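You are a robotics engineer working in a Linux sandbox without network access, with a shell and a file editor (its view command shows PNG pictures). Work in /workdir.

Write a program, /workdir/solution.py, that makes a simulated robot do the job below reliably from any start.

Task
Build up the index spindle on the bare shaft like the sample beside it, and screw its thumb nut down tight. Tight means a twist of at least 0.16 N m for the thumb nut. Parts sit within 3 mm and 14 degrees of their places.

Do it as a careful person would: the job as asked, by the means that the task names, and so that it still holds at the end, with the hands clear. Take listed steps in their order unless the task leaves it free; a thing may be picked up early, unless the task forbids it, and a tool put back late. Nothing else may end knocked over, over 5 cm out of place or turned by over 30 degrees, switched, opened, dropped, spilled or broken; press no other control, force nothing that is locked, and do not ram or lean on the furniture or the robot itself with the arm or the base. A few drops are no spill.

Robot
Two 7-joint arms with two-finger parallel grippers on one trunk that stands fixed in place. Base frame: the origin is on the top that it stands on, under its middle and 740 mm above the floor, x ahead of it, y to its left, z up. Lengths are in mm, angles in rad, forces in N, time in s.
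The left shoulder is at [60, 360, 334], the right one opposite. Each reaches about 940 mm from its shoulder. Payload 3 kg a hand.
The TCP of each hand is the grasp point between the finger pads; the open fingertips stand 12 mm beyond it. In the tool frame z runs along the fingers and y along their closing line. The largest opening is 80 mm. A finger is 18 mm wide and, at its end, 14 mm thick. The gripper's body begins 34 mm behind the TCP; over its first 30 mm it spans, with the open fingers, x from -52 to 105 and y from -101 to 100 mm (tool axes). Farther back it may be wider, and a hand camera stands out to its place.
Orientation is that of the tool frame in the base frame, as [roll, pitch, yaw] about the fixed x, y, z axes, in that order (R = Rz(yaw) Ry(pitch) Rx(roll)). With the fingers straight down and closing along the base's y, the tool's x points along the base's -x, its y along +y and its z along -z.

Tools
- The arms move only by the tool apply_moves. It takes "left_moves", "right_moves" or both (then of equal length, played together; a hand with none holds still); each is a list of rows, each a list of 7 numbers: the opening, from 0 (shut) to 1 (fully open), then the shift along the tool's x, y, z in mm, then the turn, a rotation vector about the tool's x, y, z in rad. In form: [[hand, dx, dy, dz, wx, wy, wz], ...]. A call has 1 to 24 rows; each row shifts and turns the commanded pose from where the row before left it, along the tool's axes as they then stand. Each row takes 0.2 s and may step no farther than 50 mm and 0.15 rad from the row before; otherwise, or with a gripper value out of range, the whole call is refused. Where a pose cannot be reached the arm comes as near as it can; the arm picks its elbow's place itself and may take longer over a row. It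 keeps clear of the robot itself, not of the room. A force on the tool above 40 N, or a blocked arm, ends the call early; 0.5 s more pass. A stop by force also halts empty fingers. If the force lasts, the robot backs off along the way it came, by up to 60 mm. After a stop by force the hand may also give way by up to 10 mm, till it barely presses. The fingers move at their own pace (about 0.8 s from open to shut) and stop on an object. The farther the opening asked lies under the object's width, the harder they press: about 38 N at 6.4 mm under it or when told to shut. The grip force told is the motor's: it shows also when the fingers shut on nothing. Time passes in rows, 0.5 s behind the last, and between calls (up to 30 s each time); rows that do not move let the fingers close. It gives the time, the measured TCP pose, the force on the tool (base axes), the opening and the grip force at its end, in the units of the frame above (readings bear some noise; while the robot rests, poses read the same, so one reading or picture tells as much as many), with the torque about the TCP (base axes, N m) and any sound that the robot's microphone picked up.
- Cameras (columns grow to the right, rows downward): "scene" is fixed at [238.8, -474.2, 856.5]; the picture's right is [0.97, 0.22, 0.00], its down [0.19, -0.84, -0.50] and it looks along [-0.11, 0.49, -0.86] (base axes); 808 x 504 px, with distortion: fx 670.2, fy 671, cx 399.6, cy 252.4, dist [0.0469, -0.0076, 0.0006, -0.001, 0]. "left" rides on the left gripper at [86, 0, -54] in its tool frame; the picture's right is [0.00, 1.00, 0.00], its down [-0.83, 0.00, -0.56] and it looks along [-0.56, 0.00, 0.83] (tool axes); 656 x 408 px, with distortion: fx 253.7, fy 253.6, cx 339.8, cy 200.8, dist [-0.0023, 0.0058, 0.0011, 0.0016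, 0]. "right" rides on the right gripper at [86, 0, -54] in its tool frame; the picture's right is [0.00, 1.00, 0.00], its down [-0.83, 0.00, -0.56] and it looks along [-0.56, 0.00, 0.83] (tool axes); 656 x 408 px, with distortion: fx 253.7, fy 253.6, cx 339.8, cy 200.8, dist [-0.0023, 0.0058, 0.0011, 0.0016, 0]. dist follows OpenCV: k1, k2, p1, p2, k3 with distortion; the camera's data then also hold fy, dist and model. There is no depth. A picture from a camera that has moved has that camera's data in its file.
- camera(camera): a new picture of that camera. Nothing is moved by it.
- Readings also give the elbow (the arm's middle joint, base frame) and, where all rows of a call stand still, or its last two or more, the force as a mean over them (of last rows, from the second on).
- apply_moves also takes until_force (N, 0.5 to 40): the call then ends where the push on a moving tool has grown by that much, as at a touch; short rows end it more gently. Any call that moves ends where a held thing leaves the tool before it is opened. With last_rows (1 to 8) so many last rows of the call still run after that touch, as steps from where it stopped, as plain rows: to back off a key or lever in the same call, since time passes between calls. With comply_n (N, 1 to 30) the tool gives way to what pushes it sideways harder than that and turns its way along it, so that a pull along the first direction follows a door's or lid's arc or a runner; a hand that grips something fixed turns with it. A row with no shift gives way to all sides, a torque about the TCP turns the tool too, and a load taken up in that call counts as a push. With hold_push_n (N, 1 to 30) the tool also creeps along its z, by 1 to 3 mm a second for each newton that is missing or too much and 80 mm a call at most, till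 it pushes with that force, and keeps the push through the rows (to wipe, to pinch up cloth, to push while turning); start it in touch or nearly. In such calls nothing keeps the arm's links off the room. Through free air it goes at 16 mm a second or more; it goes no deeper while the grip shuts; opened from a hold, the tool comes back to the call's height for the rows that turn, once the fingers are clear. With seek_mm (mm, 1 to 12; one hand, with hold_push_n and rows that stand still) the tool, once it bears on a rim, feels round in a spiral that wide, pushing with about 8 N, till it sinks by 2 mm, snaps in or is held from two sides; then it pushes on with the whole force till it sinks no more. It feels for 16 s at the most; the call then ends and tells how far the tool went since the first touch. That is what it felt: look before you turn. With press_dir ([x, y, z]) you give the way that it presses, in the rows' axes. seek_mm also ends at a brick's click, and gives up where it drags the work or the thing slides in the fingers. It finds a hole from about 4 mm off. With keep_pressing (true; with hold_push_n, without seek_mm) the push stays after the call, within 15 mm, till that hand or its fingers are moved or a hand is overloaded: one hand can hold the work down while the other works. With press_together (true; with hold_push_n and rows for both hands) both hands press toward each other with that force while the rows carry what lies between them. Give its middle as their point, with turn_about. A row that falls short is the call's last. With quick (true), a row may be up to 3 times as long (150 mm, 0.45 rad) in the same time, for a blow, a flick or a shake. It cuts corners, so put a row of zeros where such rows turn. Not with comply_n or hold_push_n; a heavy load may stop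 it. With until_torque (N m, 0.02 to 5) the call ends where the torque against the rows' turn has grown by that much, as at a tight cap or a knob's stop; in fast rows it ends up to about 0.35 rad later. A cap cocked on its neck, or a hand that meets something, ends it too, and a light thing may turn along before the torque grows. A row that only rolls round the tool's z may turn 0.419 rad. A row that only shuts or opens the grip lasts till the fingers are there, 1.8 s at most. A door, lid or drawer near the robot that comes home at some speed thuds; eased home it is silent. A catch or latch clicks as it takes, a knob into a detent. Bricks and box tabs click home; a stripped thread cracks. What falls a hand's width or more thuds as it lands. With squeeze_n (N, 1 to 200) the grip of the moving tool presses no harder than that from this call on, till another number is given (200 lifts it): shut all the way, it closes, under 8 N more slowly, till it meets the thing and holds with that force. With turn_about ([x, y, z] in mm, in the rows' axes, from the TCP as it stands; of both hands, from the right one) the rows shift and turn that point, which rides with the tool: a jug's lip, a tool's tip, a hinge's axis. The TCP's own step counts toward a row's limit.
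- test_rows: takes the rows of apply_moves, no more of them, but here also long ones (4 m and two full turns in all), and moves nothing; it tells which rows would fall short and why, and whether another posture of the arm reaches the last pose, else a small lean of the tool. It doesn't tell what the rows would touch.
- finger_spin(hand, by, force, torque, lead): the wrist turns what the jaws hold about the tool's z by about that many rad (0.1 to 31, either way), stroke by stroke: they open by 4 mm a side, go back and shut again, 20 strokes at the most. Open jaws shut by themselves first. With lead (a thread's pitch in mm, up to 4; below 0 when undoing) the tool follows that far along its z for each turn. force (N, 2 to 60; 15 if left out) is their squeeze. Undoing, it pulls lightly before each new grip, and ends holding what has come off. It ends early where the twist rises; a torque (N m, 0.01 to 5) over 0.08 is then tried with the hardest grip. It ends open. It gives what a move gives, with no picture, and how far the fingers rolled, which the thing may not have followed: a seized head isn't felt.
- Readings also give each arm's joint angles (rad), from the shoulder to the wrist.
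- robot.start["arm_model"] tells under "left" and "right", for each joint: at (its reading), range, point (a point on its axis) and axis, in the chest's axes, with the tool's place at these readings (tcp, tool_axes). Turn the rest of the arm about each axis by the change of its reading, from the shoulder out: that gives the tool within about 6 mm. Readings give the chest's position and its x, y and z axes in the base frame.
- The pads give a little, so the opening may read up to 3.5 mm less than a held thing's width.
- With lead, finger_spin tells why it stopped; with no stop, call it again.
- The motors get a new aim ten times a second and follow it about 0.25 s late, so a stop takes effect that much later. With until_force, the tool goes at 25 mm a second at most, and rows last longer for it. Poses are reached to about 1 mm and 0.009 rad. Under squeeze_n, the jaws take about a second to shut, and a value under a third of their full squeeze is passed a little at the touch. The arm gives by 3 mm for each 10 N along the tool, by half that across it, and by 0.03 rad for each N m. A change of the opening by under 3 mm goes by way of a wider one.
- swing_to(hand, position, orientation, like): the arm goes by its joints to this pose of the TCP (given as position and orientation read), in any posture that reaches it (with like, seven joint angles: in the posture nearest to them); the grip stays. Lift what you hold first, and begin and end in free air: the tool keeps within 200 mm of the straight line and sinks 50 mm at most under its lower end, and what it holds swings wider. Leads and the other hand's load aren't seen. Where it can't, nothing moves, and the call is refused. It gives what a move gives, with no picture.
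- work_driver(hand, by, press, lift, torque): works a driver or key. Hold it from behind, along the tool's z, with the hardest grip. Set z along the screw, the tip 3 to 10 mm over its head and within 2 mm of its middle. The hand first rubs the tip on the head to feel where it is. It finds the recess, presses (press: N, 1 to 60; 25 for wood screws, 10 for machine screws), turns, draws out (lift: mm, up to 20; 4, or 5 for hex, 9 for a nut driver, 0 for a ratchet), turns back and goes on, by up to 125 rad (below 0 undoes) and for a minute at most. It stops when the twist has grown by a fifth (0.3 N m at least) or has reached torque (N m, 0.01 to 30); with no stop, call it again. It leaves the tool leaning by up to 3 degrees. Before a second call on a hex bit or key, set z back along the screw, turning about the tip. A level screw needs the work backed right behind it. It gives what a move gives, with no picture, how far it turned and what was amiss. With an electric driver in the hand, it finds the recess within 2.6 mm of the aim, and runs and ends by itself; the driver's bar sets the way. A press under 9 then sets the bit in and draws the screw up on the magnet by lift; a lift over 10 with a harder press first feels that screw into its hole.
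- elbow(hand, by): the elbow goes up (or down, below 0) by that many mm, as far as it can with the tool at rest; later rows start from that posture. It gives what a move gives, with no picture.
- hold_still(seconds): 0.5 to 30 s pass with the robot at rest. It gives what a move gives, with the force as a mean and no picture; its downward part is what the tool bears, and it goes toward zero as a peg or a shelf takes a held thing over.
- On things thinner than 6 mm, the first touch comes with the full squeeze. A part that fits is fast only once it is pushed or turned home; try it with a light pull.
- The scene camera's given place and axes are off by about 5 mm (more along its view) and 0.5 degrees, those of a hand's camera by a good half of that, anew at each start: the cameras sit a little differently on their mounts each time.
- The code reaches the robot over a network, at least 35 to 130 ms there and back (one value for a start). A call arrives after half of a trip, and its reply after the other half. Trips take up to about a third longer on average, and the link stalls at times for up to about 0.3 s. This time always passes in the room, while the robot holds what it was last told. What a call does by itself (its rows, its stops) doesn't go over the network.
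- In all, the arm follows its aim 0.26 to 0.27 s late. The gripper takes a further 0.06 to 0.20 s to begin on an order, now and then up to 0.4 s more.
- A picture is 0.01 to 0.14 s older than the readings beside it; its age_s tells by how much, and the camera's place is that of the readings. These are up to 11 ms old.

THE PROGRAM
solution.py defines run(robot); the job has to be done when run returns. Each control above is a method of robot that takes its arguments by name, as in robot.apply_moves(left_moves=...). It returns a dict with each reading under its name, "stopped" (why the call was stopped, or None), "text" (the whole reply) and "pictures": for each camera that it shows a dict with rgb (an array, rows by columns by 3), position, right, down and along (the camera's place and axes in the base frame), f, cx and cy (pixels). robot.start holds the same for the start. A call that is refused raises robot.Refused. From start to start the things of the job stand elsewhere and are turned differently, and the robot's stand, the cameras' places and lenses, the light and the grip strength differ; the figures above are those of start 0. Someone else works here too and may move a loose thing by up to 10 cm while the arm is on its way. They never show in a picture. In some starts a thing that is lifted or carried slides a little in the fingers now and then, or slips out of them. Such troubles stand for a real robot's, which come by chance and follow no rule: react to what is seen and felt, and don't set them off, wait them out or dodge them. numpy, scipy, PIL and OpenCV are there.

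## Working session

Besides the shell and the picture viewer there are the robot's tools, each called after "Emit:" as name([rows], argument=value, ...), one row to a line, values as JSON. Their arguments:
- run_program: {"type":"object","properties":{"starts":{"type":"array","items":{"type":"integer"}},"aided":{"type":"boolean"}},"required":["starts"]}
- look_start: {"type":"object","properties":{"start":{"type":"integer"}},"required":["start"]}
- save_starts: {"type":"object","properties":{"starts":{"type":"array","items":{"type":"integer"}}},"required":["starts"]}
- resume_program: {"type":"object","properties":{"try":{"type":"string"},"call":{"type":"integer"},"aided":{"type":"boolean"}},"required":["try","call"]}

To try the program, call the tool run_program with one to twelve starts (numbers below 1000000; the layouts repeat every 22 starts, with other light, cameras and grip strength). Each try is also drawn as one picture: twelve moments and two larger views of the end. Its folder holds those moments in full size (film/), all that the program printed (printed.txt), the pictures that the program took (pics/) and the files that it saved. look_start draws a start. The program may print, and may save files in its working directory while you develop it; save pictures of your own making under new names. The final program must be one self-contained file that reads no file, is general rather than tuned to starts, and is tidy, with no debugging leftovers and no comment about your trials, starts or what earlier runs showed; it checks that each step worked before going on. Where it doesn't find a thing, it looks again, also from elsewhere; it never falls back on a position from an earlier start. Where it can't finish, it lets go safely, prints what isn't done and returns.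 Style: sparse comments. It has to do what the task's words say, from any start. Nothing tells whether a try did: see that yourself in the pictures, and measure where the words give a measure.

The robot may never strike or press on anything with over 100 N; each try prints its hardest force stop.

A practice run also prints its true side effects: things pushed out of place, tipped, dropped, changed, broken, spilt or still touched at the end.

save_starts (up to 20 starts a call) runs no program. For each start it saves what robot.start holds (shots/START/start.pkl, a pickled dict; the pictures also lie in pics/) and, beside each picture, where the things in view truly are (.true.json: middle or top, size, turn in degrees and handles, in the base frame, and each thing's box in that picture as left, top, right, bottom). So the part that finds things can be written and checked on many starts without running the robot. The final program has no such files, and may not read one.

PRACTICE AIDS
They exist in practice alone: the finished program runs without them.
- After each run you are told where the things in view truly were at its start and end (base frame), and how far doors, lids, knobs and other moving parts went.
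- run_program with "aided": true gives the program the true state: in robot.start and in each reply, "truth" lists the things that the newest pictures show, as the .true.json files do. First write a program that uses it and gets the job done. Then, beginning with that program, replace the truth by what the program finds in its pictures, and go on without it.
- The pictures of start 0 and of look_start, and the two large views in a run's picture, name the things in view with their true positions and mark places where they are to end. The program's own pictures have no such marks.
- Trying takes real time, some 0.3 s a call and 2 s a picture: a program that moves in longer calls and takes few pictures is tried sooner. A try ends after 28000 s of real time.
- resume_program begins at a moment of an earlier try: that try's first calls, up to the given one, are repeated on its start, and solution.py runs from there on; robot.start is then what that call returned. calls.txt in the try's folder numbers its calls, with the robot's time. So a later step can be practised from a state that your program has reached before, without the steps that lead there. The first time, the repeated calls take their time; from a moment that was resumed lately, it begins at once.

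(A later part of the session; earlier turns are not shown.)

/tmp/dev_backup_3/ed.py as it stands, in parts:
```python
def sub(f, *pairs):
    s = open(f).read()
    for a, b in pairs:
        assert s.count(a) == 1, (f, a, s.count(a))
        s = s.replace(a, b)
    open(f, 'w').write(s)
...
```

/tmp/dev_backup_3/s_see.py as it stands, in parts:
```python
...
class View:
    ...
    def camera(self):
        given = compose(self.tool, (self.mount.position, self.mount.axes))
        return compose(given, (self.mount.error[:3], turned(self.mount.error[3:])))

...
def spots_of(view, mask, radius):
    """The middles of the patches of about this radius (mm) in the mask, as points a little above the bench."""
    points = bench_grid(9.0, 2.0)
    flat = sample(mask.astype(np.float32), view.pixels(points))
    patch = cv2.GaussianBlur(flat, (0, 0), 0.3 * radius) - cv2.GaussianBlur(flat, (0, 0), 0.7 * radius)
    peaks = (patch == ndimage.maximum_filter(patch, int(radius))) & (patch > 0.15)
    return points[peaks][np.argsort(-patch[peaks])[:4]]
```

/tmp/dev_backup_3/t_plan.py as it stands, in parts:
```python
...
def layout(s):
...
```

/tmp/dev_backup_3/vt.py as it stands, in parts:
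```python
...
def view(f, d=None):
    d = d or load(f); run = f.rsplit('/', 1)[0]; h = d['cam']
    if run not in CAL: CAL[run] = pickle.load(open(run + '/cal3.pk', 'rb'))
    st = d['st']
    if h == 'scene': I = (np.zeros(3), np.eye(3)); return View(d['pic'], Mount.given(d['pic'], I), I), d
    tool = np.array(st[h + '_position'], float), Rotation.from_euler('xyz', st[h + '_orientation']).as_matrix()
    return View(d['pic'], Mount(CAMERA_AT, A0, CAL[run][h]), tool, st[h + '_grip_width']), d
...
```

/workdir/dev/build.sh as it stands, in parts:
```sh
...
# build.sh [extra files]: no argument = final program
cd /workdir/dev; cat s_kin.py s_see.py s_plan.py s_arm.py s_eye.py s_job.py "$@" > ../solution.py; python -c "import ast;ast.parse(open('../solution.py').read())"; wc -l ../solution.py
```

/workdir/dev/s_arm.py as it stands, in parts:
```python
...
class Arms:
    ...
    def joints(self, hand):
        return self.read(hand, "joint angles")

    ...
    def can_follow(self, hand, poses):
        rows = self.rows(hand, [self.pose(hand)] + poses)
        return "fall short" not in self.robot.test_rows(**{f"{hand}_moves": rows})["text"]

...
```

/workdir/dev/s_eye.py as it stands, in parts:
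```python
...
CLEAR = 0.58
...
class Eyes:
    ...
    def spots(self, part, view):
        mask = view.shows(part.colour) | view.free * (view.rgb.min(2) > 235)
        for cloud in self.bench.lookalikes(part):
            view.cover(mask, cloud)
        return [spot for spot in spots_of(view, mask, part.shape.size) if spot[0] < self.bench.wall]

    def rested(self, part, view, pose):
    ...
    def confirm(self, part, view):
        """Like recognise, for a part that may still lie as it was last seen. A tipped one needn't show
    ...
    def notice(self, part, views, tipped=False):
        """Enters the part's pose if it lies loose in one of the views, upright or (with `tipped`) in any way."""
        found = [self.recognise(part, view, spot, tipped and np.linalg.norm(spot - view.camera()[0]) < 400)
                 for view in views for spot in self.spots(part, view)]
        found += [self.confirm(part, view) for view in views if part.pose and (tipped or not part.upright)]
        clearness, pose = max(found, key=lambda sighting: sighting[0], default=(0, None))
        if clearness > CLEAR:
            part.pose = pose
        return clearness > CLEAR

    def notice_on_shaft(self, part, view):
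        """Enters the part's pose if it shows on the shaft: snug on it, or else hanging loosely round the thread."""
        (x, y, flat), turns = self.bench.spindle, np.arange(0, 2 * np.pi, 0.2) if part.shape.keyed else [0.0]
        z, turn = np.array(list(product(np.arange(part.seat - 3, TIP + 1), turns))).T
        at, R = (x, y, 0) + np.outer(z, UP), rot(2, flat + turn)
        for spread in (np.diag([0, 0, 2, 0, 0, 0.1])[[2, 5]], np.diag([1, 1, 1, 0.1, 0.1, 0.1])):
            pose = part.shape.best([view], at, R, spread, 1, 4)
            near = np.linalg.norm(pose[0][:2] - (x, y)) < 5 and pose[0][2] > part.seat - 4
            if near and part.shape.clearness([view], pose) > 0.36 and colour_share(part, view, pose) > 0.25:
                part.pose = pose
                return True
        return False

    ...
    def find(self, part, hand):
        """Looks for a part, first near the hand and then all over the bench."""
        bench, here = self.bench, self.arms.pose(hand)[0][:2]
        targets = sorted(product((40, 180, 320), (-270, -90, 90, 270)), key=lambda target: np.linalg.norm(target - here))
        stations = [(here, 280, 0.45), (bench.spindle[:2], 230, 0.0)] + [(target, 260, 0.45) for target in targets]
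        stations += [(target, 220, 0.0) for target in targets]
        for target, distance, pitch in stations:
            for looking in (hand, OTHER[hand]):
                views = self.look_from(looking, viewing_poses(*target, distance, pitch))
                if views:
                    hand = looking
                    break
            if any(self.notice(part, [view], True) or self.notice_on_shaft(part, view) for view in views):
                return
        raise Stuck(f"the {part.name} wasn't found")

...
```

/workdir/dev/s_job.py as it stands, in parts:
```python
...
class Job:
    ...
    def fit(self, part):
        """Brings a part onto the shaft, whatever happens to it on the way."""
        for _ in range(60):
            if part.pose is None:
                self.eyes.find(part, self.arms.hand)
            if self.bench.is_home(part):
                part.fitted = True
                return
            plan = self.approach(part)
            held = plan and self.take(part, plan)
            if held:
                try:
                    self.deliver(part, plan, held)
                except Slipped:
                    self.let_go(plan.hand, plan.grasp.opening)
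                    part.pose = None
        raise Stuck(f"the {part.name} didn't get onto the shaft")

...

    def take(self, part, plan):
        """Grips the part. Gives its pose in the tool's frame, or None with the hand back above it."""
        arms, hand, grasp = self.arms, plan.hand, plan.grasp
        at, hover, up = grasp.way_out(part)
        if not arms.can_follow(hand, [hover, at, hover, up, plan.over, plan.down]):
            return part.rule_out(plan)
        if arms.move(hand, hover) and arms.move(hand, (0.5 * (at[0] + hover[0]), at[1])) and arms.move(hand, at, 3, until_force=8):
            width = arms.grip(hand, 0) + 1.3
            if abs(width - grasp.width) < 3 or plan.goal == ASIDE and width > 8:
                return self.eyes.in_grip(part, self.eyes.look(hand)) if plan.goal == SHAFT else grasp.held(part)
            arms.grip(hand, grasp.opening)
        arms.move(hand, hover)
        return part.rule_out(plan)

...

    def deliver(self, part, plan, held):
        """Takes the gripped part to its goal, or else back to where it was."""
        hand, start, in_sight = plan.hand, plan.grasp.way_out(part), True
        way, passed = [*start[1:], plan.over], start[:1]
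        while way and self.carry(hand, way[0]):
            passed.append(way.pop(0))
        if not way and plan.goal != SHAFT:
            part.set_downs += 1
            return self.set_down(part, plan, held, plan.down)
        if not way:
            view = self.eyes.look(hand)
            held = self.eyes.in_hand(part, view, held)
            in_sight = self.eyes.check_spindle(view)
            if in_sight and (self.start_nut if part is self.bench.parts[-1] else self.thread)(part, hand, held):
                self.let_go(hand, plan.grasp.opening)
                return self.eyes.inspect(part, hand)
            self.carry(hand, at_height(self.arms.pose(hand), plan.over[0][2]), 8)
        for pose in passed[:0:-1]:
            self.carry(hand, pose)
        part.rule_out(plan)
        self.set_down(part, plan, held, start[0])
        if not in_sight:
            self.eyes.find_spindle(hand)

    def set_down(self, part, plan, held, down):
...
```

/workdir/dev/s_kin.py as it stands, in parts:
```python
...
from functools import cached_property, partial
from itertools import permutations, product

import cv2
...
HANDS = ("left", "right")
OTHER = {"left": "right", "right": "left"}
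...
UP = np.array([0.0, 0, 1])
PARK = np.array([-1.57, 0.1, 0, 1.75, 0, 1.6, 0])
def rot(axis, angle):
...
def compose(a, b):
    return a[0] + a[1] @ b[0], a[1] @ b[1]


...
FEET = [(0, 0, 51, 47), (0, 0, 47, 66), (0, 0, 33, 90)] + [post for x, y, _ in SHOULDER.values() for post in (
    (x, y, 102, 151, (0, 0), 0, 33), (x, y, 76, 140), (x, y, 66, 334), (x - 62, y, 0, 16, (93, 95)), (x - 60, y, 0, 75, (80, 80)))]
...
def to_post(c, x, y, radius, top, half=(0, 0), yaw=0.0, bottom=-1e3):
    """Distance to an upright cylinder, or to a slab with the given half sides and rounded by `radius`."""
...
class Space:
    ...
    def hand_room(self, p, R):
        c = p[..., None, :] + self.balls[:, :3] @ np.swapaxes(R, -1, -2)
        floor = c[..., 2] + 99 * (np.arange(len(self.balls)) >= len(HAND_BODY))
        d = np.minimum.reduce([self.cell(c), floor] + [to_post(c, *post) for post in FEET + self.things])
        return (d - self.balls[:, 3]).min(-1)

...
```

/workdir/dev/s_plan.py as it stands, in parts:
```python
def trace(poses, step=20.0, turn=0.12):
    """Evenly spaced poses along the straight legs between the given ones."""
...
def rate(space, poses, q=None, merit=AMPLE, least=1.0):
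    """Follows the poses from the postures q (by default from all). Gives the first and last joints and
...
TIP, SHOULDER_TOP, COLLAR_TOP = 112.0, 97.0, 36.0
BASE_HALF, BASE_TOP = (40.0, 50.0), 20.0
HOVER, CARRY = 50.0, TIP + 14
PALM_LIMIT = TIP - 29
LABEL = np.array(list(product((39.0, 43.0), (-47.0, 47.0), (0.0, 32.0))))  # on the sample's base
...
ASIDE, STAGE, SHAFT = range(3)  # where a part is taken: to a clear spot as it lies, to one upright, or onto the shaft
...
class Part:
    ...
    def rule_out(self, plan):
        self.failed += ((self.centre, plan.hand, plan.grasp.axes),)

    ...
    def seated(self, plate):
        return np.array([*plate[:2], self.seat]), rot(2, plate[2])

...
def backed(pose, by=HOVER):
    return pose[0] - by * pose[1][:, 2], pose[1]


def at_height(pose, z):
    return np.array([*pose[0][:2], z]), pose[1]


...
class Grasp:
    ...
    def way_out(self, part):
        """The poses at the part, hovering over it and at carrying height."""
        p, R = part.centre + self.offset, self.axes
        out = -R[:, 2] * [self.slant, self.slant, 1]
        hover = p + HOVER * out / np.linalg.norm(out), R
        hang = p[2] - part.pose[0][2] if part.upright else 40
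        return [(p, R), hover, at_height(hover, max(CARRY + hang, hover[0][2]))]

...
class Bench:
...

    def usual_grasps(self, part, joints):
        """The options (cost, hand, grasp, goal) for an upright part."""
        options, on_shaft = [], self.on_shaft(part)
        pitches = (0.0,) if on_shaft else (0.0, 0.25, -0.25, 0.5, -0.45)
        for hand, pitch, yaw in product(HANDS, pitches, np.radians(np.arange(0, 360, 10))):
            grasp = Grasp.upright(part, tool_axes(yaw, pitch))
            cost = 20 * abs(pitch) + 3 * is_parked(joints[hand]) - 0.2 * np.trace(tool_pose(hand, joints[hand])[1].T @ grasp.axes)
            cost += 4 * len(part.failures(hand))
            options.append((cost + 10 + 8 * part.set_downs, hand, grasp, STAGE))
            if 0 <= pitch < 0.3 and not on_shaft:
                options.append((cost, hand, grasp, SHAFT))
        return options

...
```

```bash
cd /workdir/runs; cat 03[0-6]*/trace.txt | grep " plan " | awk '{print $(NF-1)}' | sort | uniq -c; for d in 03[0356]*; do grep -E "SLIPPED|FIND " $d/printed.txt | grep -A1 SLIPPED | grep -v '^--' | paste - - | sed "s/^/$d /" | sed 's/err.*//' | cut -c1-170; done
```

```text
     11 None
      2 aside
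    288 direct
    108 stage
030_start48 82  SLIPPED at [162.  201.1  69.3] 14.8	92  FIND pulley 1 views [177.3 194.    0. ] t0 y106 
030_start48 230  SLIPPED at [156.1  96.4 117.4] 7.0	236  FIND disc 1 views [155.   99.9  56. ] t0 y-178 
030_start50 210  SLIPPED at [ 18.7 207.8  69.3] 0.0	228  FIND spacer 1 views [ 23.2 203.1   0. ] t0 y167 
030_start50 601  SLIPPED at [211.4  53.1 141.2] 0.0	608  FIND thumb nut 1 views [206.3   6.9   0. ] t0 y-97 
030_start50 719  SLIPPED at [306.7  14.1  92.7] 0.3	726  FIND thumb nut 1 views [201.2 105.9  15.6] t97 y-30 
030_start52 395  SLIPPED at [ 173.6 -102.4  140.7] 0.0	402  FIND thumb nut 1 views [ 183.2 -318.8    0. ] t0 y-136 
030_start54 294  SLIPPED at [165.8  99.  142.2] 0.0	303  FIND spacer 1 views [222.6 107.7   0. ] t0 y0 
033_start49 139  SLIPPED at [310.4 -60.6 144.9] 0.0	148  FIND pulley 1 views [305.5 -77.3   0. ] t0 y-32 
033_start49 266  SLIPPED at [320.2 -39.8  34.5] 0.1	273  FIND spacer 1 views [320.2 -40.8   0. ] t0 y-39 
033_start57 184  SLIPPED at [275.7 -76.4 144.9] 0.0	191  FIND disc 1 views [ 244.3 -148.5   -0. ] t0 y-1 
033_start57 219  SLIPPED at [315.5 -81.5 143.1] 0.0	225  FIND disc 1 views [314.1 -82.3  -0. ] t0 y2 
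033_start57 302  SLIPPED at [176.1 -92.7 139.8] 0.2	308  FIND spacer 1 views [138.9 -95.6   0. ] t0 y-34 
033_start57 434  SLIPPED at [275.6  60.  142. ] 0.0	441  FIND thumb nut 1 views [220.2  99.8  -0. ] t0 y-95 
033_start57 584  SLIPPED at [300.9  -0.7 107.4] 0.0	591  FIND thumb nut 1 views [289.9 -90.1   0. ] t0 y-66 
035_start67 128  SLIPPED at [235.3  68.9  69.1] 0.0	138  FIND pulley 1 views [244.8  61.9   0. ] t0 y-80 
035_start67 156  SLIPPED at [245.5  63.9  68.8] 0.0	163  FIND pulley 1 views [238.1  77.    0. ] t0 y-72 
035_start67 250  SLIPPED at [228.9  70.7 144.6] 0.0	256  FIND pulley 1 views [238.   77.4   0. ] t0 y-85 
035_start67 522  SLIPPED at [ 152.  -217.4  144.6] 0.0	532  FIND thumb nut 1 views [ 150.8 -221.9    0. ] t0 y120 
035_start69 131  SLIPPED at [175.3  34.6 146.3] 0.0	138  FIND pulley 1 views [194.9  -7.7   0. ] t0 y-122 
035_start69 162  SLIPPED at [209.7 -14.8  90.3] 0.1	168  FIND pulley 1 views [208.7 -13.2  19.1] t85 y155 
035_start69 313  SLIPPED at [320.2 -85.6  51.3] 0.1	324  FIND pulley 1 views [309.5 -84.6  19.1] t85 y-27 
035_start69 538  SLIPPED at [199.   37.3 147.1] 0.0	544  FIND pulley 1 views [225.8 -36.7   0. ] t0 y111 
035_start69 661  SLIPPED at [250.5 -92.8 141.5] 0.0	667  FIND disc 1 views [ 204.7 -162.    -0. ] t0 y-18 
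035_start69 700  SLIPPED at [278.3 -38.4  37.6] 0.1	707  FIND disc 1 views [278.5 -39.1  -0. ] t0 y-15 
035_start69 967  SLIPPED at [311.9  43.1 142.1] 0.2	975  FIND thumb nut 1 views [264.  127.2   0. ] t0 y-104 
035_start69 1132  SLIPPED at [281.   -1.7  55.1] 0.0	1140  FIND thumb nut 1 views [ 346.8 -195.5   14. ] t180 y-70 
035_start69 1197  SLIPPED at [ 335.4 -173.4  166.2] 0.1	1206  FIND thumb nut 1 views [ 336.1 -176.2    0. ] t0 y33 
035_start69 1375  SLIPPED at [285.9 -26.8 163.3] 0.1	1381  FIND thumb nut 1 views [235.6  73.    0. ] t0 y119 
035_start69 1546  SLIPPED at [286.3  24.2  69.1] 0.1	1574  FIND thumb nut 5 views [291.5 -22.6  13.7] t89 y13 
035_start69 1605  SLIPPED at [297.8 -45.2 165.5] 0.0	1614  FIND thumb nut 1 views [290.4 -21.5   0. ] t0 y-118 
035_start75 79  SLIPPED at [130.8 195.9  70.2] 13.6	88  FIND pulley 1 views [129.1 197.5  -0. ] t0 y140 
035_start75 209  SLIPPED at [ 107.1 -199.7   68.6] 8.6	218  FIND disc 1 views [ 111.9 -198.9   -0. ] t0 y-124 
035_start75 242  SLIPPED at [ 117.1 -176.1  143.7] 0.0	249  FIND disc 1 views [ 106.6 -200.9   -0. ] t0 y-110 
035_start75 270  SLIPPED at [ 108.6 -202.9   66.8] 0.2	279  FIND disc 1 views [ 109.  -203.4   -0. ] t0 y-115 
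035_start75 434  SLIPPED at [300.4 -20.5  63.7] 0.0	443  FIND thumb nut 1 views [302.  -21.9   0. ] t0 y-91 
036_start67 189  SLIPPED at [347.5 -16.1  65.8] 0.0	201  FIND disc 1 views [347.6 -14.9  -0. ] t0 y-53 
036_start67 223  SLIPPED at [347.  -15.5 142.6] 0.0	232  FIND disc 1 views [349.  -13.2  -0. ] t0 y-60 
036_start67 253  SLIPPED at [349.  -14.2 142.9] 0.0	261  FIND disc 1 views [342.2 -21.2  -0. ] t0 y-72 
036_start67 283  SLIPPED at [241.  -10.  142.8] 0.1	290  FIND disc 1 views [287.6 -15.9  -0. ] t0 y-113 
036_start67 308  SLIPPED at [287.2 -15.6  66.2] 0.2	315  FIND disc 1 views [286.3 -14.6  -0. ] t0 y-107 
036_start67 332  SLIPPED at [286.3 -14.6  66.3] 0.0	339  FIND disc 1 views [286.4 -14.8  -0. ] t0 y-106 
036_start69 236  SLIPPED at [269.1 -39.5 148. ] 0.1	242  FIND pulley 1 views [267.1 -51.7   0. ] t0 y-46 
036_start69 540  SLIPPED at [ 42.4 163.7 146.3] 0.0	548  FIND flag 1 views [ 26.7 259.1  16.6] t164 y-15 
036_start77 139  SLIPPED at [ 198.5 -199.6   68.8] 0.0	146  FIND pulley 1 views [ 205.2 -198.7    0. ] t0 y109 
036_start77 242  SLIPPED at [311.5  60.  142.7] 0.0	250  FIND disc 1 views [312.5  55.7  -0. ] t0 y158 
036_start80 146  SLIPPED at [259.9  20.4 148. ] 0.0	152  FIND pulley 1 views [294.4  23.2   0. ] t0 y-89 
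036_start80 373  SLIPPED at [ 54.1 200.4 143.4] 0.3	385  FIND spacer 1 views [ 54.9 203.   11. ] t87 y147 
036_start80 639  SLIPPED at [222.5 182.2  66.5] 0.0	647  FIND flag 1 views [223.4 188.1  -0. ] t0 y125 
036_start80 728  SLIPPED at [173.1  -2.3 143. ] 0.1	734  FIND thumb nut 1 views [196.6 -79.8   0. ] t0 y115 
036_start80 761  SLIPPED at [209.1 -80.  143.6] 0.0	767  FIND thumb nut 1 views [209.4 -73.   13.9] t90 y179 
036_start80 817  SLIPPED at [208.9 -40.2  89.5] 0.2	1014  FIND thumb nut 18 views None true [ 245. -601.   14.] t90
036_start82 181  SLIPPED at [282.4   1.1 146.1] 0.0	188  FIND pulley 1 views [256.4  23.5   0. ] t0 y105 
036_start82 314  SLIPPED at [ 319.7 -127.5  142.9] 0.0	322  FIND disc 1 views [ 342.7 -141.6   -0. ] t0 y-115 
036_start82 342  SLIPPED at [ 342.3 -141.    66. ] 0.0	349  FIND disc 1 views [ 344.  -139.3   -0. ] t0 y-108 
036_start82 551  SLIPPED at [ 109.  -144.   142.7] 0.0	557  FIND thumb nut 1 views [107.3 -67.6  -0. ] t0 y85 
036_start82 610  SLIPPED at [262.9 -68.1 165.2] 0.0	814  FIND thumb nut 18 views None true [-1470.   370.  -726.] t90
036_start84 138  SLIPPED at [ 237.4 -293.    96. ] 0.3	149  FIND pulley 1 views [ 269.3 -254.6    0. ] t0 y-174 
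036_start84 428  SLIPPED at [ 51.1 176.7  64.6] 0.0	437  FIND flag 1 views [ 37.9 148.7  -0. ] t0 y36 
036_start84 488  SLIPPED at [ 47.  129.6  90.9] 0.0	502  FIND flag 1 views [ 51.4 151.6  -0. ] t0 y97 
036_start86 132  SLIPPED at [ 121.2 -210.3   68.4] 0.0	142  FIND pulley 1 views [ 122.7 -211.1    0. ] t0 y-96 
036_start86 165  SLIPPED at [ 123.5 -211.    68. ] 9.6	176  FIND pulley 1 views [ 132.3 -224.8   18.9] t81 y-88 
036_start86 398  SLIPPED at [320.   41.4  44.5] 0.1	405  FIND disc 1 views [327.6  38.2  -0. ] t0 y-83 
```

View /workdir/runs/036_start80/film.png

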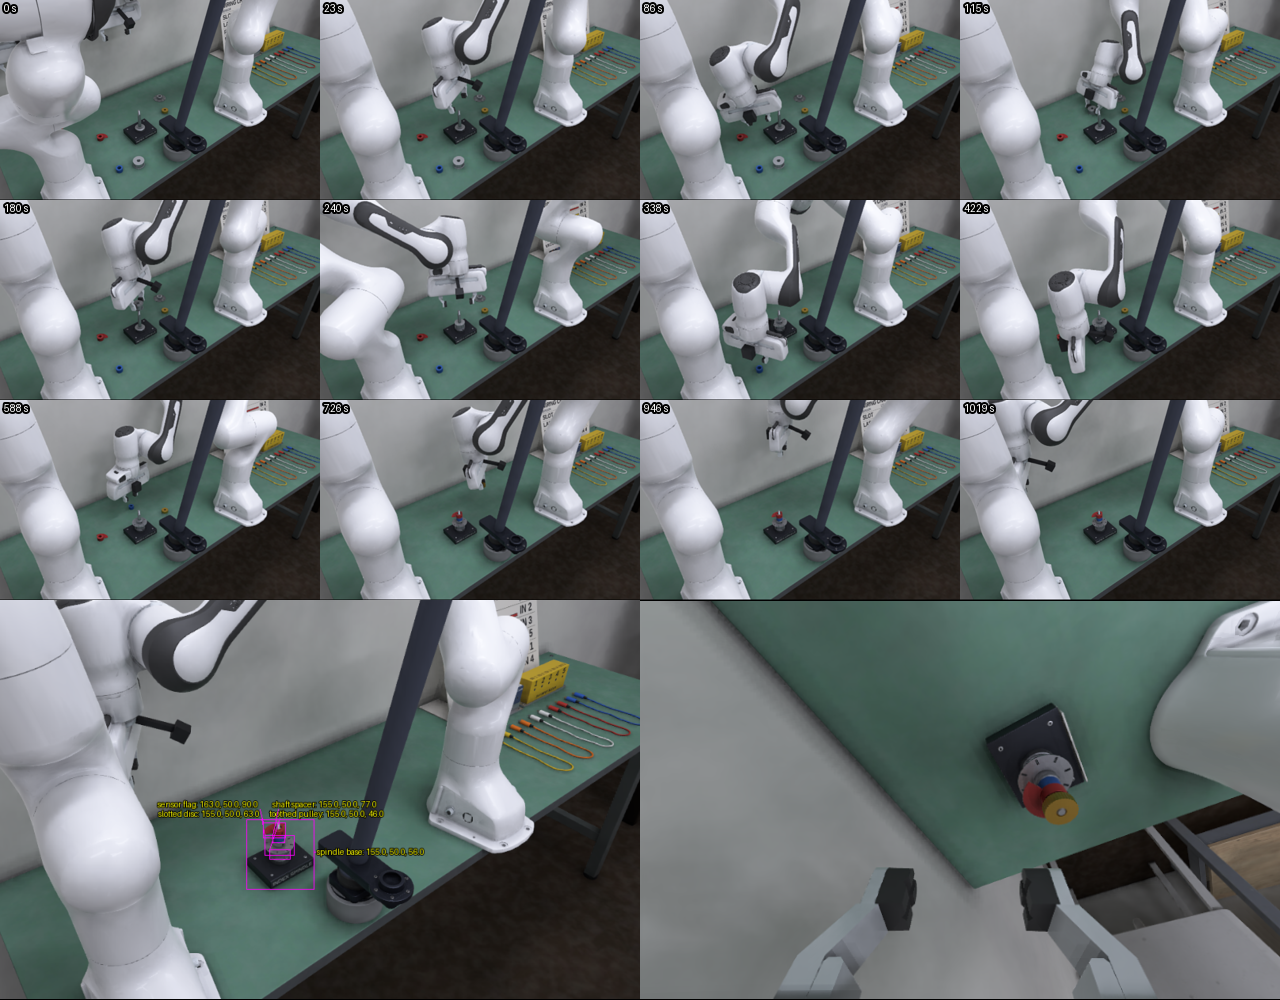

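```bash
cd /workdir/dev; cp -r /workdir/dev /tmp/dev_backup_4; cat > /tmp/p1.py <<'EOF'
from ed import *
sub('s_kin.py', ("from itertools import permutations, product\n", "from itertools import permutations, product, takewhile\n"))
sub('s_eye.py',
("""        return [spot for spot in spots_of(view, mask, part.shape.size) if spot[0] < self.bench.wall]
""", """        eye = view.camera()[0]
        return [spot for spot in spots_of(view, mask, part.shape.size) if spot[0] < self.bench.wall and eye[2] > 0.36 * np.linalg.norm(spot - eye)]
"""),
("""        found += [self.confirm(part, view) for view in views if part.pose and (tipped or not part.upright)]
        clearness, pose = max(found, key=lambda sighting: sighting[0], default=(0, None))
""", """        as_before = [self.confirm(part, view) for view in views if part.pose and (tipped or not part.upright)]
        if any(clearness > CLEAR for clearness, _ in as_before):
            found = [sighting for sighting in found if np.linalg.norm(sighting[1][0] - part.pose[0]) < 50]
        clearness, pose = max(found + as_before, key=lambda sighting: sighting[0], default=(0, None))
"""),
("""        at, R = (x, y, 0) + np.outer(z, UP), rot(2, flat + turn)
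""", """        at, R = (x, y, 0) + np.outer(z, UP), rot(2, flat + turn)
        clear, sunk = (CLEAR, 2) if part.colour == "grey" else (0.3, 4)  # the shaft's collar is grey too
"""),
("pose[0][2] > part.seat - 4\n            if near and part.shape.clearness([view], pose) > 0.36", "pose[0][2] > part.seat - sunk\n            if near and part.shape.clearness([view], pose) > clear"),
("""        stations += [(target, 220, 0.0) for target in targets]
""", """        stations += [(target, 220, 0.0) for target in targets + [(320, -420), (320, 420)]]
"""))
sub('s_plan.py',
("HOVER, CARRY = 50.0, TIP + 14\n", "LOW, HOVER, CARRY = 30.0, 50.0, TIP + 14\n"),
("""    def usual_grasps(self""", '''    def carrying_ways(self, part, plan, q):
        """Ways from the part's place to over its goal. The first stays low as far as it can, so that
        a part that slips doesn't fall far; the last is at full height."""
        (at, hover, up), held = plan.grasp.way_out(part), plan.grasp.held(part)
        space, ending = (self.space(plan.hand, plan.grasp.opening, part, shaft) for shaft in (True, plan.goal != SHAFT))

        def is_free(pose):
            cloud = part.cloud(compose(pose, held))
            return space.hand_room(*pose) > 8 and min(to_post(cloud, *post).min() for post in FEET + space.things) > 15

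        lifted = at[0] + (hover[0] - at[0]) * LOW / HOVER, at[1]
        stations = trace([lifted, at_height(plan.over, lifted[0][2] if plan.goal == SHAFT else plan.down[0][2] + LOW)])
        low = list(takewhile(is_free, stations))
        for k in range(len(low) - 1, 1, -3):
            way = [lifted, low[k]] + [at_height(low[k], up[0][2]), plan.over] * (k < len(stations) - 1)
            _, last, merit = rate(space, [hover, at, *way], q[None])
            if rate(ending, [way[-1], plan.down, backed(plan.down)], last, merit)[2][0] > min(plan.merit - 2, 6):
                yield way
                break
        yield [hover, up, plan.over]

    def usual_grasps(self'''))
sub('s_job.py',
("""            held = plan and self.take(part, plan)
            if held:
                try:
                    self.deliver(part, plan, held)
""", """            way = plan and self.way_for(part, plan)
            held = way and self.take(part, plan)
            if held:
                try:
                    self.deliver(part, plan, held, way)
"""),
('''    def take(self, part, plan):
''', '''    def way_for(self, part, plan):
        """A way to carry the part that the arm can really follow, if there is one."""
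        at, hover, _ = plan.grasp.way_out(part)
        for way in self.bench.carrying_ways(part, plan, self.arms.joints(plan.hand)):
            if self.arms.can_follow(plan.hand, [hover, at, *way, plan.down]):
                return way
        return part.rule_out(plan)

    def take(self, part, plan):
'''),
("""        at, hover, up = grasp.way_out(part)
        if not arms.can_follow(hand, [hover, at, hover, up, plan.over, plan.down]):
            return part.rule_out(plan)
""", """        at, hover, _ = grasp.way_out(part)
"""),
("""    def deliver(self, part, plan, held):""", """    def deliver(self, part, plan, held, way):"""),
("""        hand, start, in_sight = plan.hand, plan.grasp.way_out(part), True
        way, passed = [*start[1:], plan.over], start[:1]
""", """        hand, passed, in_sight = plan.hand, plan.grasp.way_out(part)[:1], True
"""),
("self.set_down(part, plan, held, start[0])", "self.set_down(part, plan, held, passed[0])"))
EOF
python /tmp/p1.py; cat t_plan.py; cat > t_low.py <<'EOF'
from t_plan import *
for s in map(int, sys.argv[1:]):
    b = layout(s) or layout(s + 22); J = {h: PARK.copy() for h in HANDS}
    for p in b.parts:
        for _ in range(3):
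            plan = b.plan(p, J)
            if not plan: break
            at, hover, up = plan.grasp.way_out(p); sp = b.space(plan.hand, plan.grasp.opening, p); q = rate(sp, [up, hover], plan.joints[None])[1][0]
            t = time.time(); W = list(b.carrying_ways(p, plan, q)); w = W[0]
            print(s, p.name, plan.hand, plan.goal, 'm%.0f' % plan.merit, 'from', at[0].round(), 'to', plan.over[0].round(), 'LOW' if len(W) > 1 else 'high', [x[0].round().tolist() for x in w[:2]], len(w), '%.2fs' % (time.time() - t), flush=True)
            J[plan.hand] = plan.joints; J[OTHER[plan.hand]] = PARK.copy()
            if plan.goal == SHAFT: break
            p.pose = compose(plan.down, plan.grasp.held(p)); p.set_downs += 1
        p.pose = p.seated(b.spindle)
EOF
export OMP_NUM_THREADS=1; timeout 500 python t_low.py 0 1 2 3 4 5 > /tmp/l1.txt 2>&1 & timeout 500 python t_low.py 14 15 16 20 21 6 > /tmp/l2.txt 2>&1; wait; cat /tmp/l1.txt /tmp/l2.txt
```

```text
import sys, time, json, pickle, glob
for f in ('s_kin', 's_see', 's_plan'): exec(open(f + '.py').read())
np.set_printoptions(suppress=True, precision=2, linewidth=200)
def layout(s):
    T = {}
    for f in glob.glob(f'../shots/{s}/**/*.true.json', recursive=True):
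        j = json.load(open(f))
        for t in (j if isinstance(j, list) else j['things']): T[t['name'].split()[-1]] = t
    b = Bench(448.); by = T['base']['centre'][1] if 'base' in T else None
    if by is None or len(T) < 6: return None
    b.spindle = np.array([155, by, np.pi]); b.sample = np.array([255, by + 260, np.pi])
    for p in b.parts:
        t = T[p.name.split()[-1]]; c = np.array(t['centre'], float); a = np.radians(t['yaw'] - 90); c[2] = 0
        if p.name == 'flag': c[:2] += 8 * np.array([np.cos(a), np.sin(a)])
        p.pose = c, rot(2, a)
    return b
def show(p, plan, t):
    return '%s %s %s m%.0f p%.2f%s %.0fs' % (p.name[:4], p.pose[0][:2].round(), plan.hand[0], plan.merit, np.arcsin(plan.grasp.axes[2, 0]), '' if plan.goal == SHAFT else ' ST', time.time() - t) if plan else '%s %s NONE' % (p.name, p.pose[0][:2])
if __name__ == '__main__':
  for s in map(int, sys.argv[1:]):
    b = layout(s) or layout(s + 22)
    if b is None: print(s, 'incomplete'); continue
    J = {h: PARK.copy() for h in HANDS}; out = []
    for p in b.parts:
        for k in range(3):
            t = time.time(); plan = b.plan(p, J); out.append(show(p, plan, t))
            if plan is None: break
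            J = {h: PARK.copy() for h in HANDS}; J[plan.hand] = plan.joints
            if plan.goal == SHAFT: break
            p.pose = compose(plan.down, plan.grasp.held(p)); p.set_downs += 1
        p.pose = np.array([*b.spindle[:2], p.seat]), rot(2, np.pi)
    print(s, ' | '.join(out), flush=True)
Traceback (most recent call last):
  File "/workdir/dev/t_low.py", line 9, in <module>
    t = time.time(); W = list(b.carrying_ways(p, plan, q)); w = W[0]
                              ^^^^^^^^^^^^^^^
AttributeError: 'Bench' object has no attribute 'carrying_ways'
Traceback (most recent call last):
  File "/workdir/dev/t_low.py", line 9, in <module>
    t = time.time(); W = list(b.carrying_ways(p, plan, q)); w = W[0]
                              ^^^^^^^^^^^^^^^
AttributeError: 'Bench' object has no attribute 'carrying_ways'Traceback (most recent call last):
  File "/tmp/p1.py", line 1, in <module>
    from ed import *
ModuleNotFoundError: No module named 'ed'
```

```bash
cd /workdir/dev; export PYTHONPATH=/workdir/dev OMP_NUM_THREADS=1; python /tmp/p1.py; timeout 500 python t_low.py 0 1 2 3 4 5 > /tmp/l1.txt 2>&1 & timeout 500 python t_low.py 14 15 16 20 21 6 > /tmp/l2.txt 2>&1; wait; cat /tmp/l1.txt /tmp/l2.txt | sed 's/\.0//g'
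```

```text
Traceback (most recent call last):
  File "/workdir/dev/t_low.py", line 1, in <module>
    from t_plan import *
  File "/workdir/dev/t_plan.py", line 2, in <module>
    for f in ('s_kin', 's_see', 's_plan'): exec(open(f + '.py').read())
                                           ~~~~^^^^^^^^^^^^^^^^^^^^^^^^
  File "<string>", line 7, in <module>
ModuleNotFoundError: No module named 'cv2'
Traceback (most recent call last):
  File "/workdir/dev/t_low.py", line 1, in <module>
    from t_plan import *
  File "/workdir/dev/t_plan.py", line 2, in <module>
    for f in ('s_kin', 's_see', 's_plan'): exec(open(f + '.py').read())
                                           ~~~~^^^^^^^^^^^^^^^^^^^^^^^^
  File "<string>", line 7, in <module>
ModuleNotFoundError: No module named 'cv2'
```

```bash
cd /workdir/dev; export OMP_NUM_THREADS=1; grep -c carrying_ways s_plan.py s_job.py; timeout 500 python t_low.py 0 1 2 3 4 5 > /tmp/l1.txt 2>&1 & timeout 500 python t_low.py 14 15 16 20 21 6 > /tmp/l2.txt 2>&1; wait; cat /tmp/l1.txt /tmp/l2.txt | sed 's/\.0//g'
```

```text
s_plan.py:1
s_job.py:1
0 pulley left 1 m6 from [  58. -215.   21.] to [282.   0. 147.] LOW [[61, -208, 50], [130, -143, 50]] 4 0.26s
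0 pulley left 2 m19 from [282.  -1.  19.] to [155.   0. 145.] LOW [[282, -1, 49], [236, -1, 49]] 4 0.17s
0 disc left 2 m19 from [ 145. -199.   16.] to [155.   0. 142.] LOW [[145, -199, 46], [149, -119, 46]] 4 0.16s
0 spacer right 2 m19 from [285. 166.  15.] to [155.   0. 141.] LOW [[285, 166, 45], [209, 69, 45]] 4 0.27s
0 flag right 2 m15 from [ 99. 205.  16.] to [155.   0. 142.] high [[99, 205, 66], [99, 205, 142]] 3 01s
0 thumb nut right 2 m19 from [199. 137.  15.] to [155.   0. 141.] high [[199, 137, 65], [199, 137, 141]] 3 02s
1 pulley right 2 m19 from [234.  69.  21.] to [156.   1. 147.] high [[221, 71, 69], [221, 71, 147]] 3 01s
1 disc left 2 m19 from [347. -16.  16.] to [155.   0. 142.] LOW [[347, -16, 46], [240, -7, 46]] 4 0.23s
1 spacer left 2 m19 from [ 187. -174.   15.] to [155.   0. 141.] LOW [[187, -174, 45], [173, -97, 45]] 4 0.14s
1 flag right 2 m19 from [152. 211.  16.] to [155.   0. 142.] LOW [[152, 211, 46], [153, 96, 46]] 4 0.16s
1 thumb nut left 1 m17 from [ 131. -228.   17.] to [282.   0. 143.] LOW [[134, -221, 46], [208, -111, 46]] 4 0.18s
1 thumb nut left 2 m18 from [281.  -1.  15.] to [155.   0. 141.] high [[281, -1, 65], [281, -1, 141]] 3 02s
2 pulley left 2 m18 from [ 222. -145.   21.] to [155.  49. 147.] LOW [[229, -142, 50], [190, -42, 50]] 4 0.23s
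2 disc left 2 m20 from [270.  91.  18.] to [154.  49. 144.] LOW [[277, 94, 47], [239, 81, 47]] 4 0.31s
2 spacer right 2 m20 from [144. 191.  15.] to [155.  50. 141.] LOW [[144, 191, 45], [148, 138, 45]] 4 0.13s
2 flag right 2 m19 from [193. 181.  16.] to [155.  50. 142.] high [[193, 181, 66], [193, 181, 142]] 3 02s
2 thumb nut right 2 m19 from [290. -41.  15.] to [155.  50. 141.] LOW [[290, -41, 45], [245, -11, 45]] 4 0.15s
3 pulley left 1 m20 from [ 221. -138.   19.] to [282. -40. 145.] LOW [[221, -138, 49], [282, -40, 49]] 2 08s
3 pulley right 2 m20 from [280. -40.  21.] to [156. 101. 147.] LOW [[273, -40, 50], [220, 24, 50]] 4 0.25s
3 disc left 1 m20 from [ 178. -212.   16.] to [282. -40. 142.] LOW [[178, -212, 46], [282, -40, 46]] 2 0.17s
3 disc right 2 m20 from [280. -41.  18.] to [156. 101. 144.] LOW [[273, -43, 47], [221, 21, 47]] 4 0.16s
3 spacer right 1 m20 from [175. 244.  17.] to [282. -40. 143.] LOW [[183, 242, 46], [203, 186, 46]] 4 0.17s
3 spacer right 2 m19 from [280. -40.  15.] to [155. 100. 141.] LOW [[280, -40, 45], [218, 30, 45]] 4 0.13s
3 flag right 1 m13 from [ 45. 154.  18.] to [282. -40. 144.] LOW [[45, 162, 47], [75, 136, 48]] 4 0.16s
3 flag right 2 m19 from [281. -41.  17.] to [155. 100. 142.] LOW [[281, -41, 46], [218, 29, 46]] 4 0.22s
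3 thumb nut right 2 m20 from [313.  43.  15.] to [155. 100. 141.] LOW [[313, 43, 45], [247, 67, 45]] 4 0.14s
4 pulley right 2 m20 from [162. 201.  19.] to [155. 100. 145.] high [[162, 201, 69], [162, 201, 145]] 3 01s
4 disc left 2 m17 from [ 156. -145.   18.] to [155.  99. 144.] LOW [[150, -140, 47], [152, -49, 47]] 4 0.21s
4 spacer right 2 m20 from [120. -10.  17.] to [156. 101. 143.] high [[130, -2, 65], [130, -2, 143]] 3 01s
4 flag right 2 m20 from [260. 128.  18.] to [156. 100. 144.] high [[249, 134, 67], [249, 134, 144]] 3 02s
4 thumb nut right 2 m17 from [320. -44.  15.] to [155. 100. 141.] LOW [[320, -44, 45], [238, 28, 45]] 4 0.25s
5 pulley left 2 m19 from [310. -59.  19.] to [155.   0. 145.] LOW [[310, -59, 49], [229, -28, 49]] 4 0.18s
5 disc left 2 m19 from [ 112. -129.   16.] to [155.   0. 142.] high [[112, -129, 66], [112, -129, 142]] 3 02s
5 spacer left 1 m7 from [161. 251.  20.] to [322. -40. 146.] high [[161, 247, 70], [161, 247, 146]] 3 02s
5 spacer left 2 m20 from [322. -37.  16.] to [154.  -0. 141.] LOW [[322, -37, 46], [224, -15, 46]] 4 0.15s
5 flag right 1 m13 from [  5. 184.  19.] to [282.  80. 145.] LOW [[18, 168, 41], [282, 80, 49]] 2 0.14s
5 flag right 2 m19 from [282.  82.  17.] to [155.   0. 142.] LOW [[282, 82, 46], [257, 66, 46]] 4 0.13s
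5 thumb nut left 2 m15 from [  31. -166.   17.] to [156.  -1. 143.] LOW [[36, -172, 46], [79, -110, 46]] 4 0.10s
14 pulley right 1 m18 from [ 39. 140.  22.] to [282.   0. 148.] high [[60, 140, 67], [60, 140, 148]] 3 01s
14 pulley right 2 m19 from [280.   3.  21.] to [155.  51. 147.] LOW [[273, 7, 50], [230, 23, 50]] 4 0.18s
14 disc left 2 m18 from [ 284. -146.   18.] to [154.  49. 144.] LOW [[291, -143, 47], [219, -43, 47]] 4 0.23s
14 spacer right 1 m12 from [ 56. 203.  18.] to [282.   0. 144.] LOW [[56, 202, 48], [98, 164, 48]] 4 0.16s
14 spacer right 2 m19 from [282.   1.  15.] to [155.  50. 141.] LOW [[282, 1, 45], [219, 25, 45]] 4 0.18s
14 flag right 2 m20 from [223. 182.  16.] to [155.  50. 142.] LOW [[223, 182, 46], [206, 149, 46]] 4 0.17s
14 thumb nut right 2 m19 from [ 193. -102.   17.] to [156.  50. 143.] LOW [[193, -94, 46], [178, -34, 46]] 4 0.14s
15 pulley right 2 m18 from [ 249. -105.   21.] to [154. 100. 147.] LOW [[255, -100, 50], [195, 18, 50]] 4 0.24s
15 disc left 1 m20 from [ 202. -257.   18.] to [242. -60. 144.] LOW [[204, -249, 47], [242, -60, 48]] 2 0.20s
15 disc right 2 m18 from [243. -60.  16.] to [155. 100. 142.] LOW [[243, -60, 46], [208, 4, 46]] 4 0.11s
15 spacer left 1 m7 from [  1. 201.  19.] to [242. -60. 145.] high [[21, 177, 58], [21, 177, 145]] 3 01s
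15 spacer right 2 m19 from [239. -57.  16.] to [155. 100. 141.] LOW [[239, -57, 46], [202, 12, 46]] 4 0.15s
15 flag right 2 m20 from [165. 203.  16.] to [155. 100. 142.] high [[165, 203, 66], [165, 203, 142]] 3 02s
15 thumb nut right 2 m20 from [283.  14.  15.] to [155. 100. 141.] LOW [[283, 14, 45], [235, 46, 45]] 4 0.10s
16 pulley left 2 m19 from [ 180. -204.   19.] to [155.   0. 145.] LOW [[180, -204, 49], [168, -102, 49]] 4 0.15s
16 disc left 2 m16 from [ 342. -143.   16.] to [155.   0. 142.] LOW [[342, -143, 46], [248, -72, 46]] 4 0.18s
16 spacer right 2 m19 from [231.  89.  15.] to [155.   0. 141.] high [[231, 89, 65], [231, 89, 141]] 3 01s
16 flag right 2 m18 from [205. 164.  16.] to [155.   0. 142.] LOW [[205, 164, 46], [183, 91, 46]] 4 0.11s
16 thumb nut left 2 m19 from [  97. -143.   17.] to [156.   0. 143.] high [[110, -143, 65], [110, -143, 143]] 3 02s
20 pulley left 1 m16 from [ 120. -210.   19.] to [322.  20. 145.] LOW [[120, -210, 49], [322, 20, 49]] 2 0.15s
20 pulley right 2 m20 from [322.  20.  19.] to [155. 100. 145.] LOW [[322, 20, 49], [238, 60, 49]] 4 0.16s
20 disc right 2 m20 from [180. -85.  18.] to [156.  99. 144.] LOW [[183, -78, 47], [174, -19, 47]] 4 0.10s
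20 spacer right 1 m6 from [71. 73. 20.] to [ 222. -100.  146.] high [[77, 84, 69], [77, 84, 146]] 3 01s
20 spacer right 2 m19 from [217. -98.  17.] to [156. 100. 143.] LOW [[224, -98, 46], [187, 10, 46]] 4 0.15s
20 flag right 2 m19 from [241.   3.  16.] to [155. 100. 142.] LOW [[241, 3, 46], [233, 12, 46]] 4 0.16s
20 thumb nut right 2 m20 from [158. 218.  15.] to [155. 100. 141.] LOW [[158, 218, 45], [157, 179, 45]] 4 0.11s
21 pulley right 2 m20 from [292.  65.  19.] to [155. 100. 145.] LOW [[292, 65, 49], [230, 81, 49]] 4 0.21s
21 disc right 2 m15 from [191. -25.  16.] to [155. 100. 142.] LOW [[191, -25, 46], [182, 5, 46]] 4 0.12s
21 spacer right 1 m12 from [ 56. 225.  18.] to [322.  40. 144.] LOW [[56, 212, 45], [106, 180, 45]] 4 0.18s
21 spacer right 2 m19 from [323.  42.  15.] to [155. 100. 141.] LOW [[323, 42, 45], [248, 68, 45]] 4 09s
21 flag right 2 m20 from [302. 201.  16.] to [155. 100. 142.] LOW [[302, 201, 46], [232, 153, 46]] 4 0.16s
21 thumb nut left 2 m15 from [ 115. -181.   17.] to [156.  99. 143.] LOW [[122, -179, 46], [134, -80, 46]] 4 0.14s
6 pulley right 2 m18 from [127. -77.  21.] to [156. 100. 147.] high [[123, -65, 69], [123, -65, 147]] 3 02s
6 disc right 2 m20 from [260.   3.  18.] to [156. 101. 144.] LOW [[258, 10, 47], [239, 27, 47]] 4 0.10s
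6 spacer right 1 m8 from [ 15. 212.  19.] to [282.   0. 145.] high [[22, 200, 67], [22, 200, 145]] 3 02s
6 spacer right 2 m19 from [282.   0.  15.] to [155. 100. 141.] LOW [[282, 0, 45], [218, 50, 45]] 4 0.14s
6 flag right 1 m15 from [ 70. 213.  19.] to [322.  40. 145.] high [[70, 191, 64], [70, 191, 145]] 3 01s
6 flag right 2 m20 from [323.  42.  17.] to [155. 100. 142.] LOW [[323, 42, 46], [230, 74, 46]] 4 0.13s
6 thumb nut left 1 m9 from [  54. -192.   15.] to [242. -40. 141.] high [[54, -192, 65], [54, -192, 141]] 3 01s
6 thumb nut right 2 m19 from [242. -40.  15.] to [155. 100. 141.] LOW [[242, -40, 45], [213, 7, 45]] 4 08s
```

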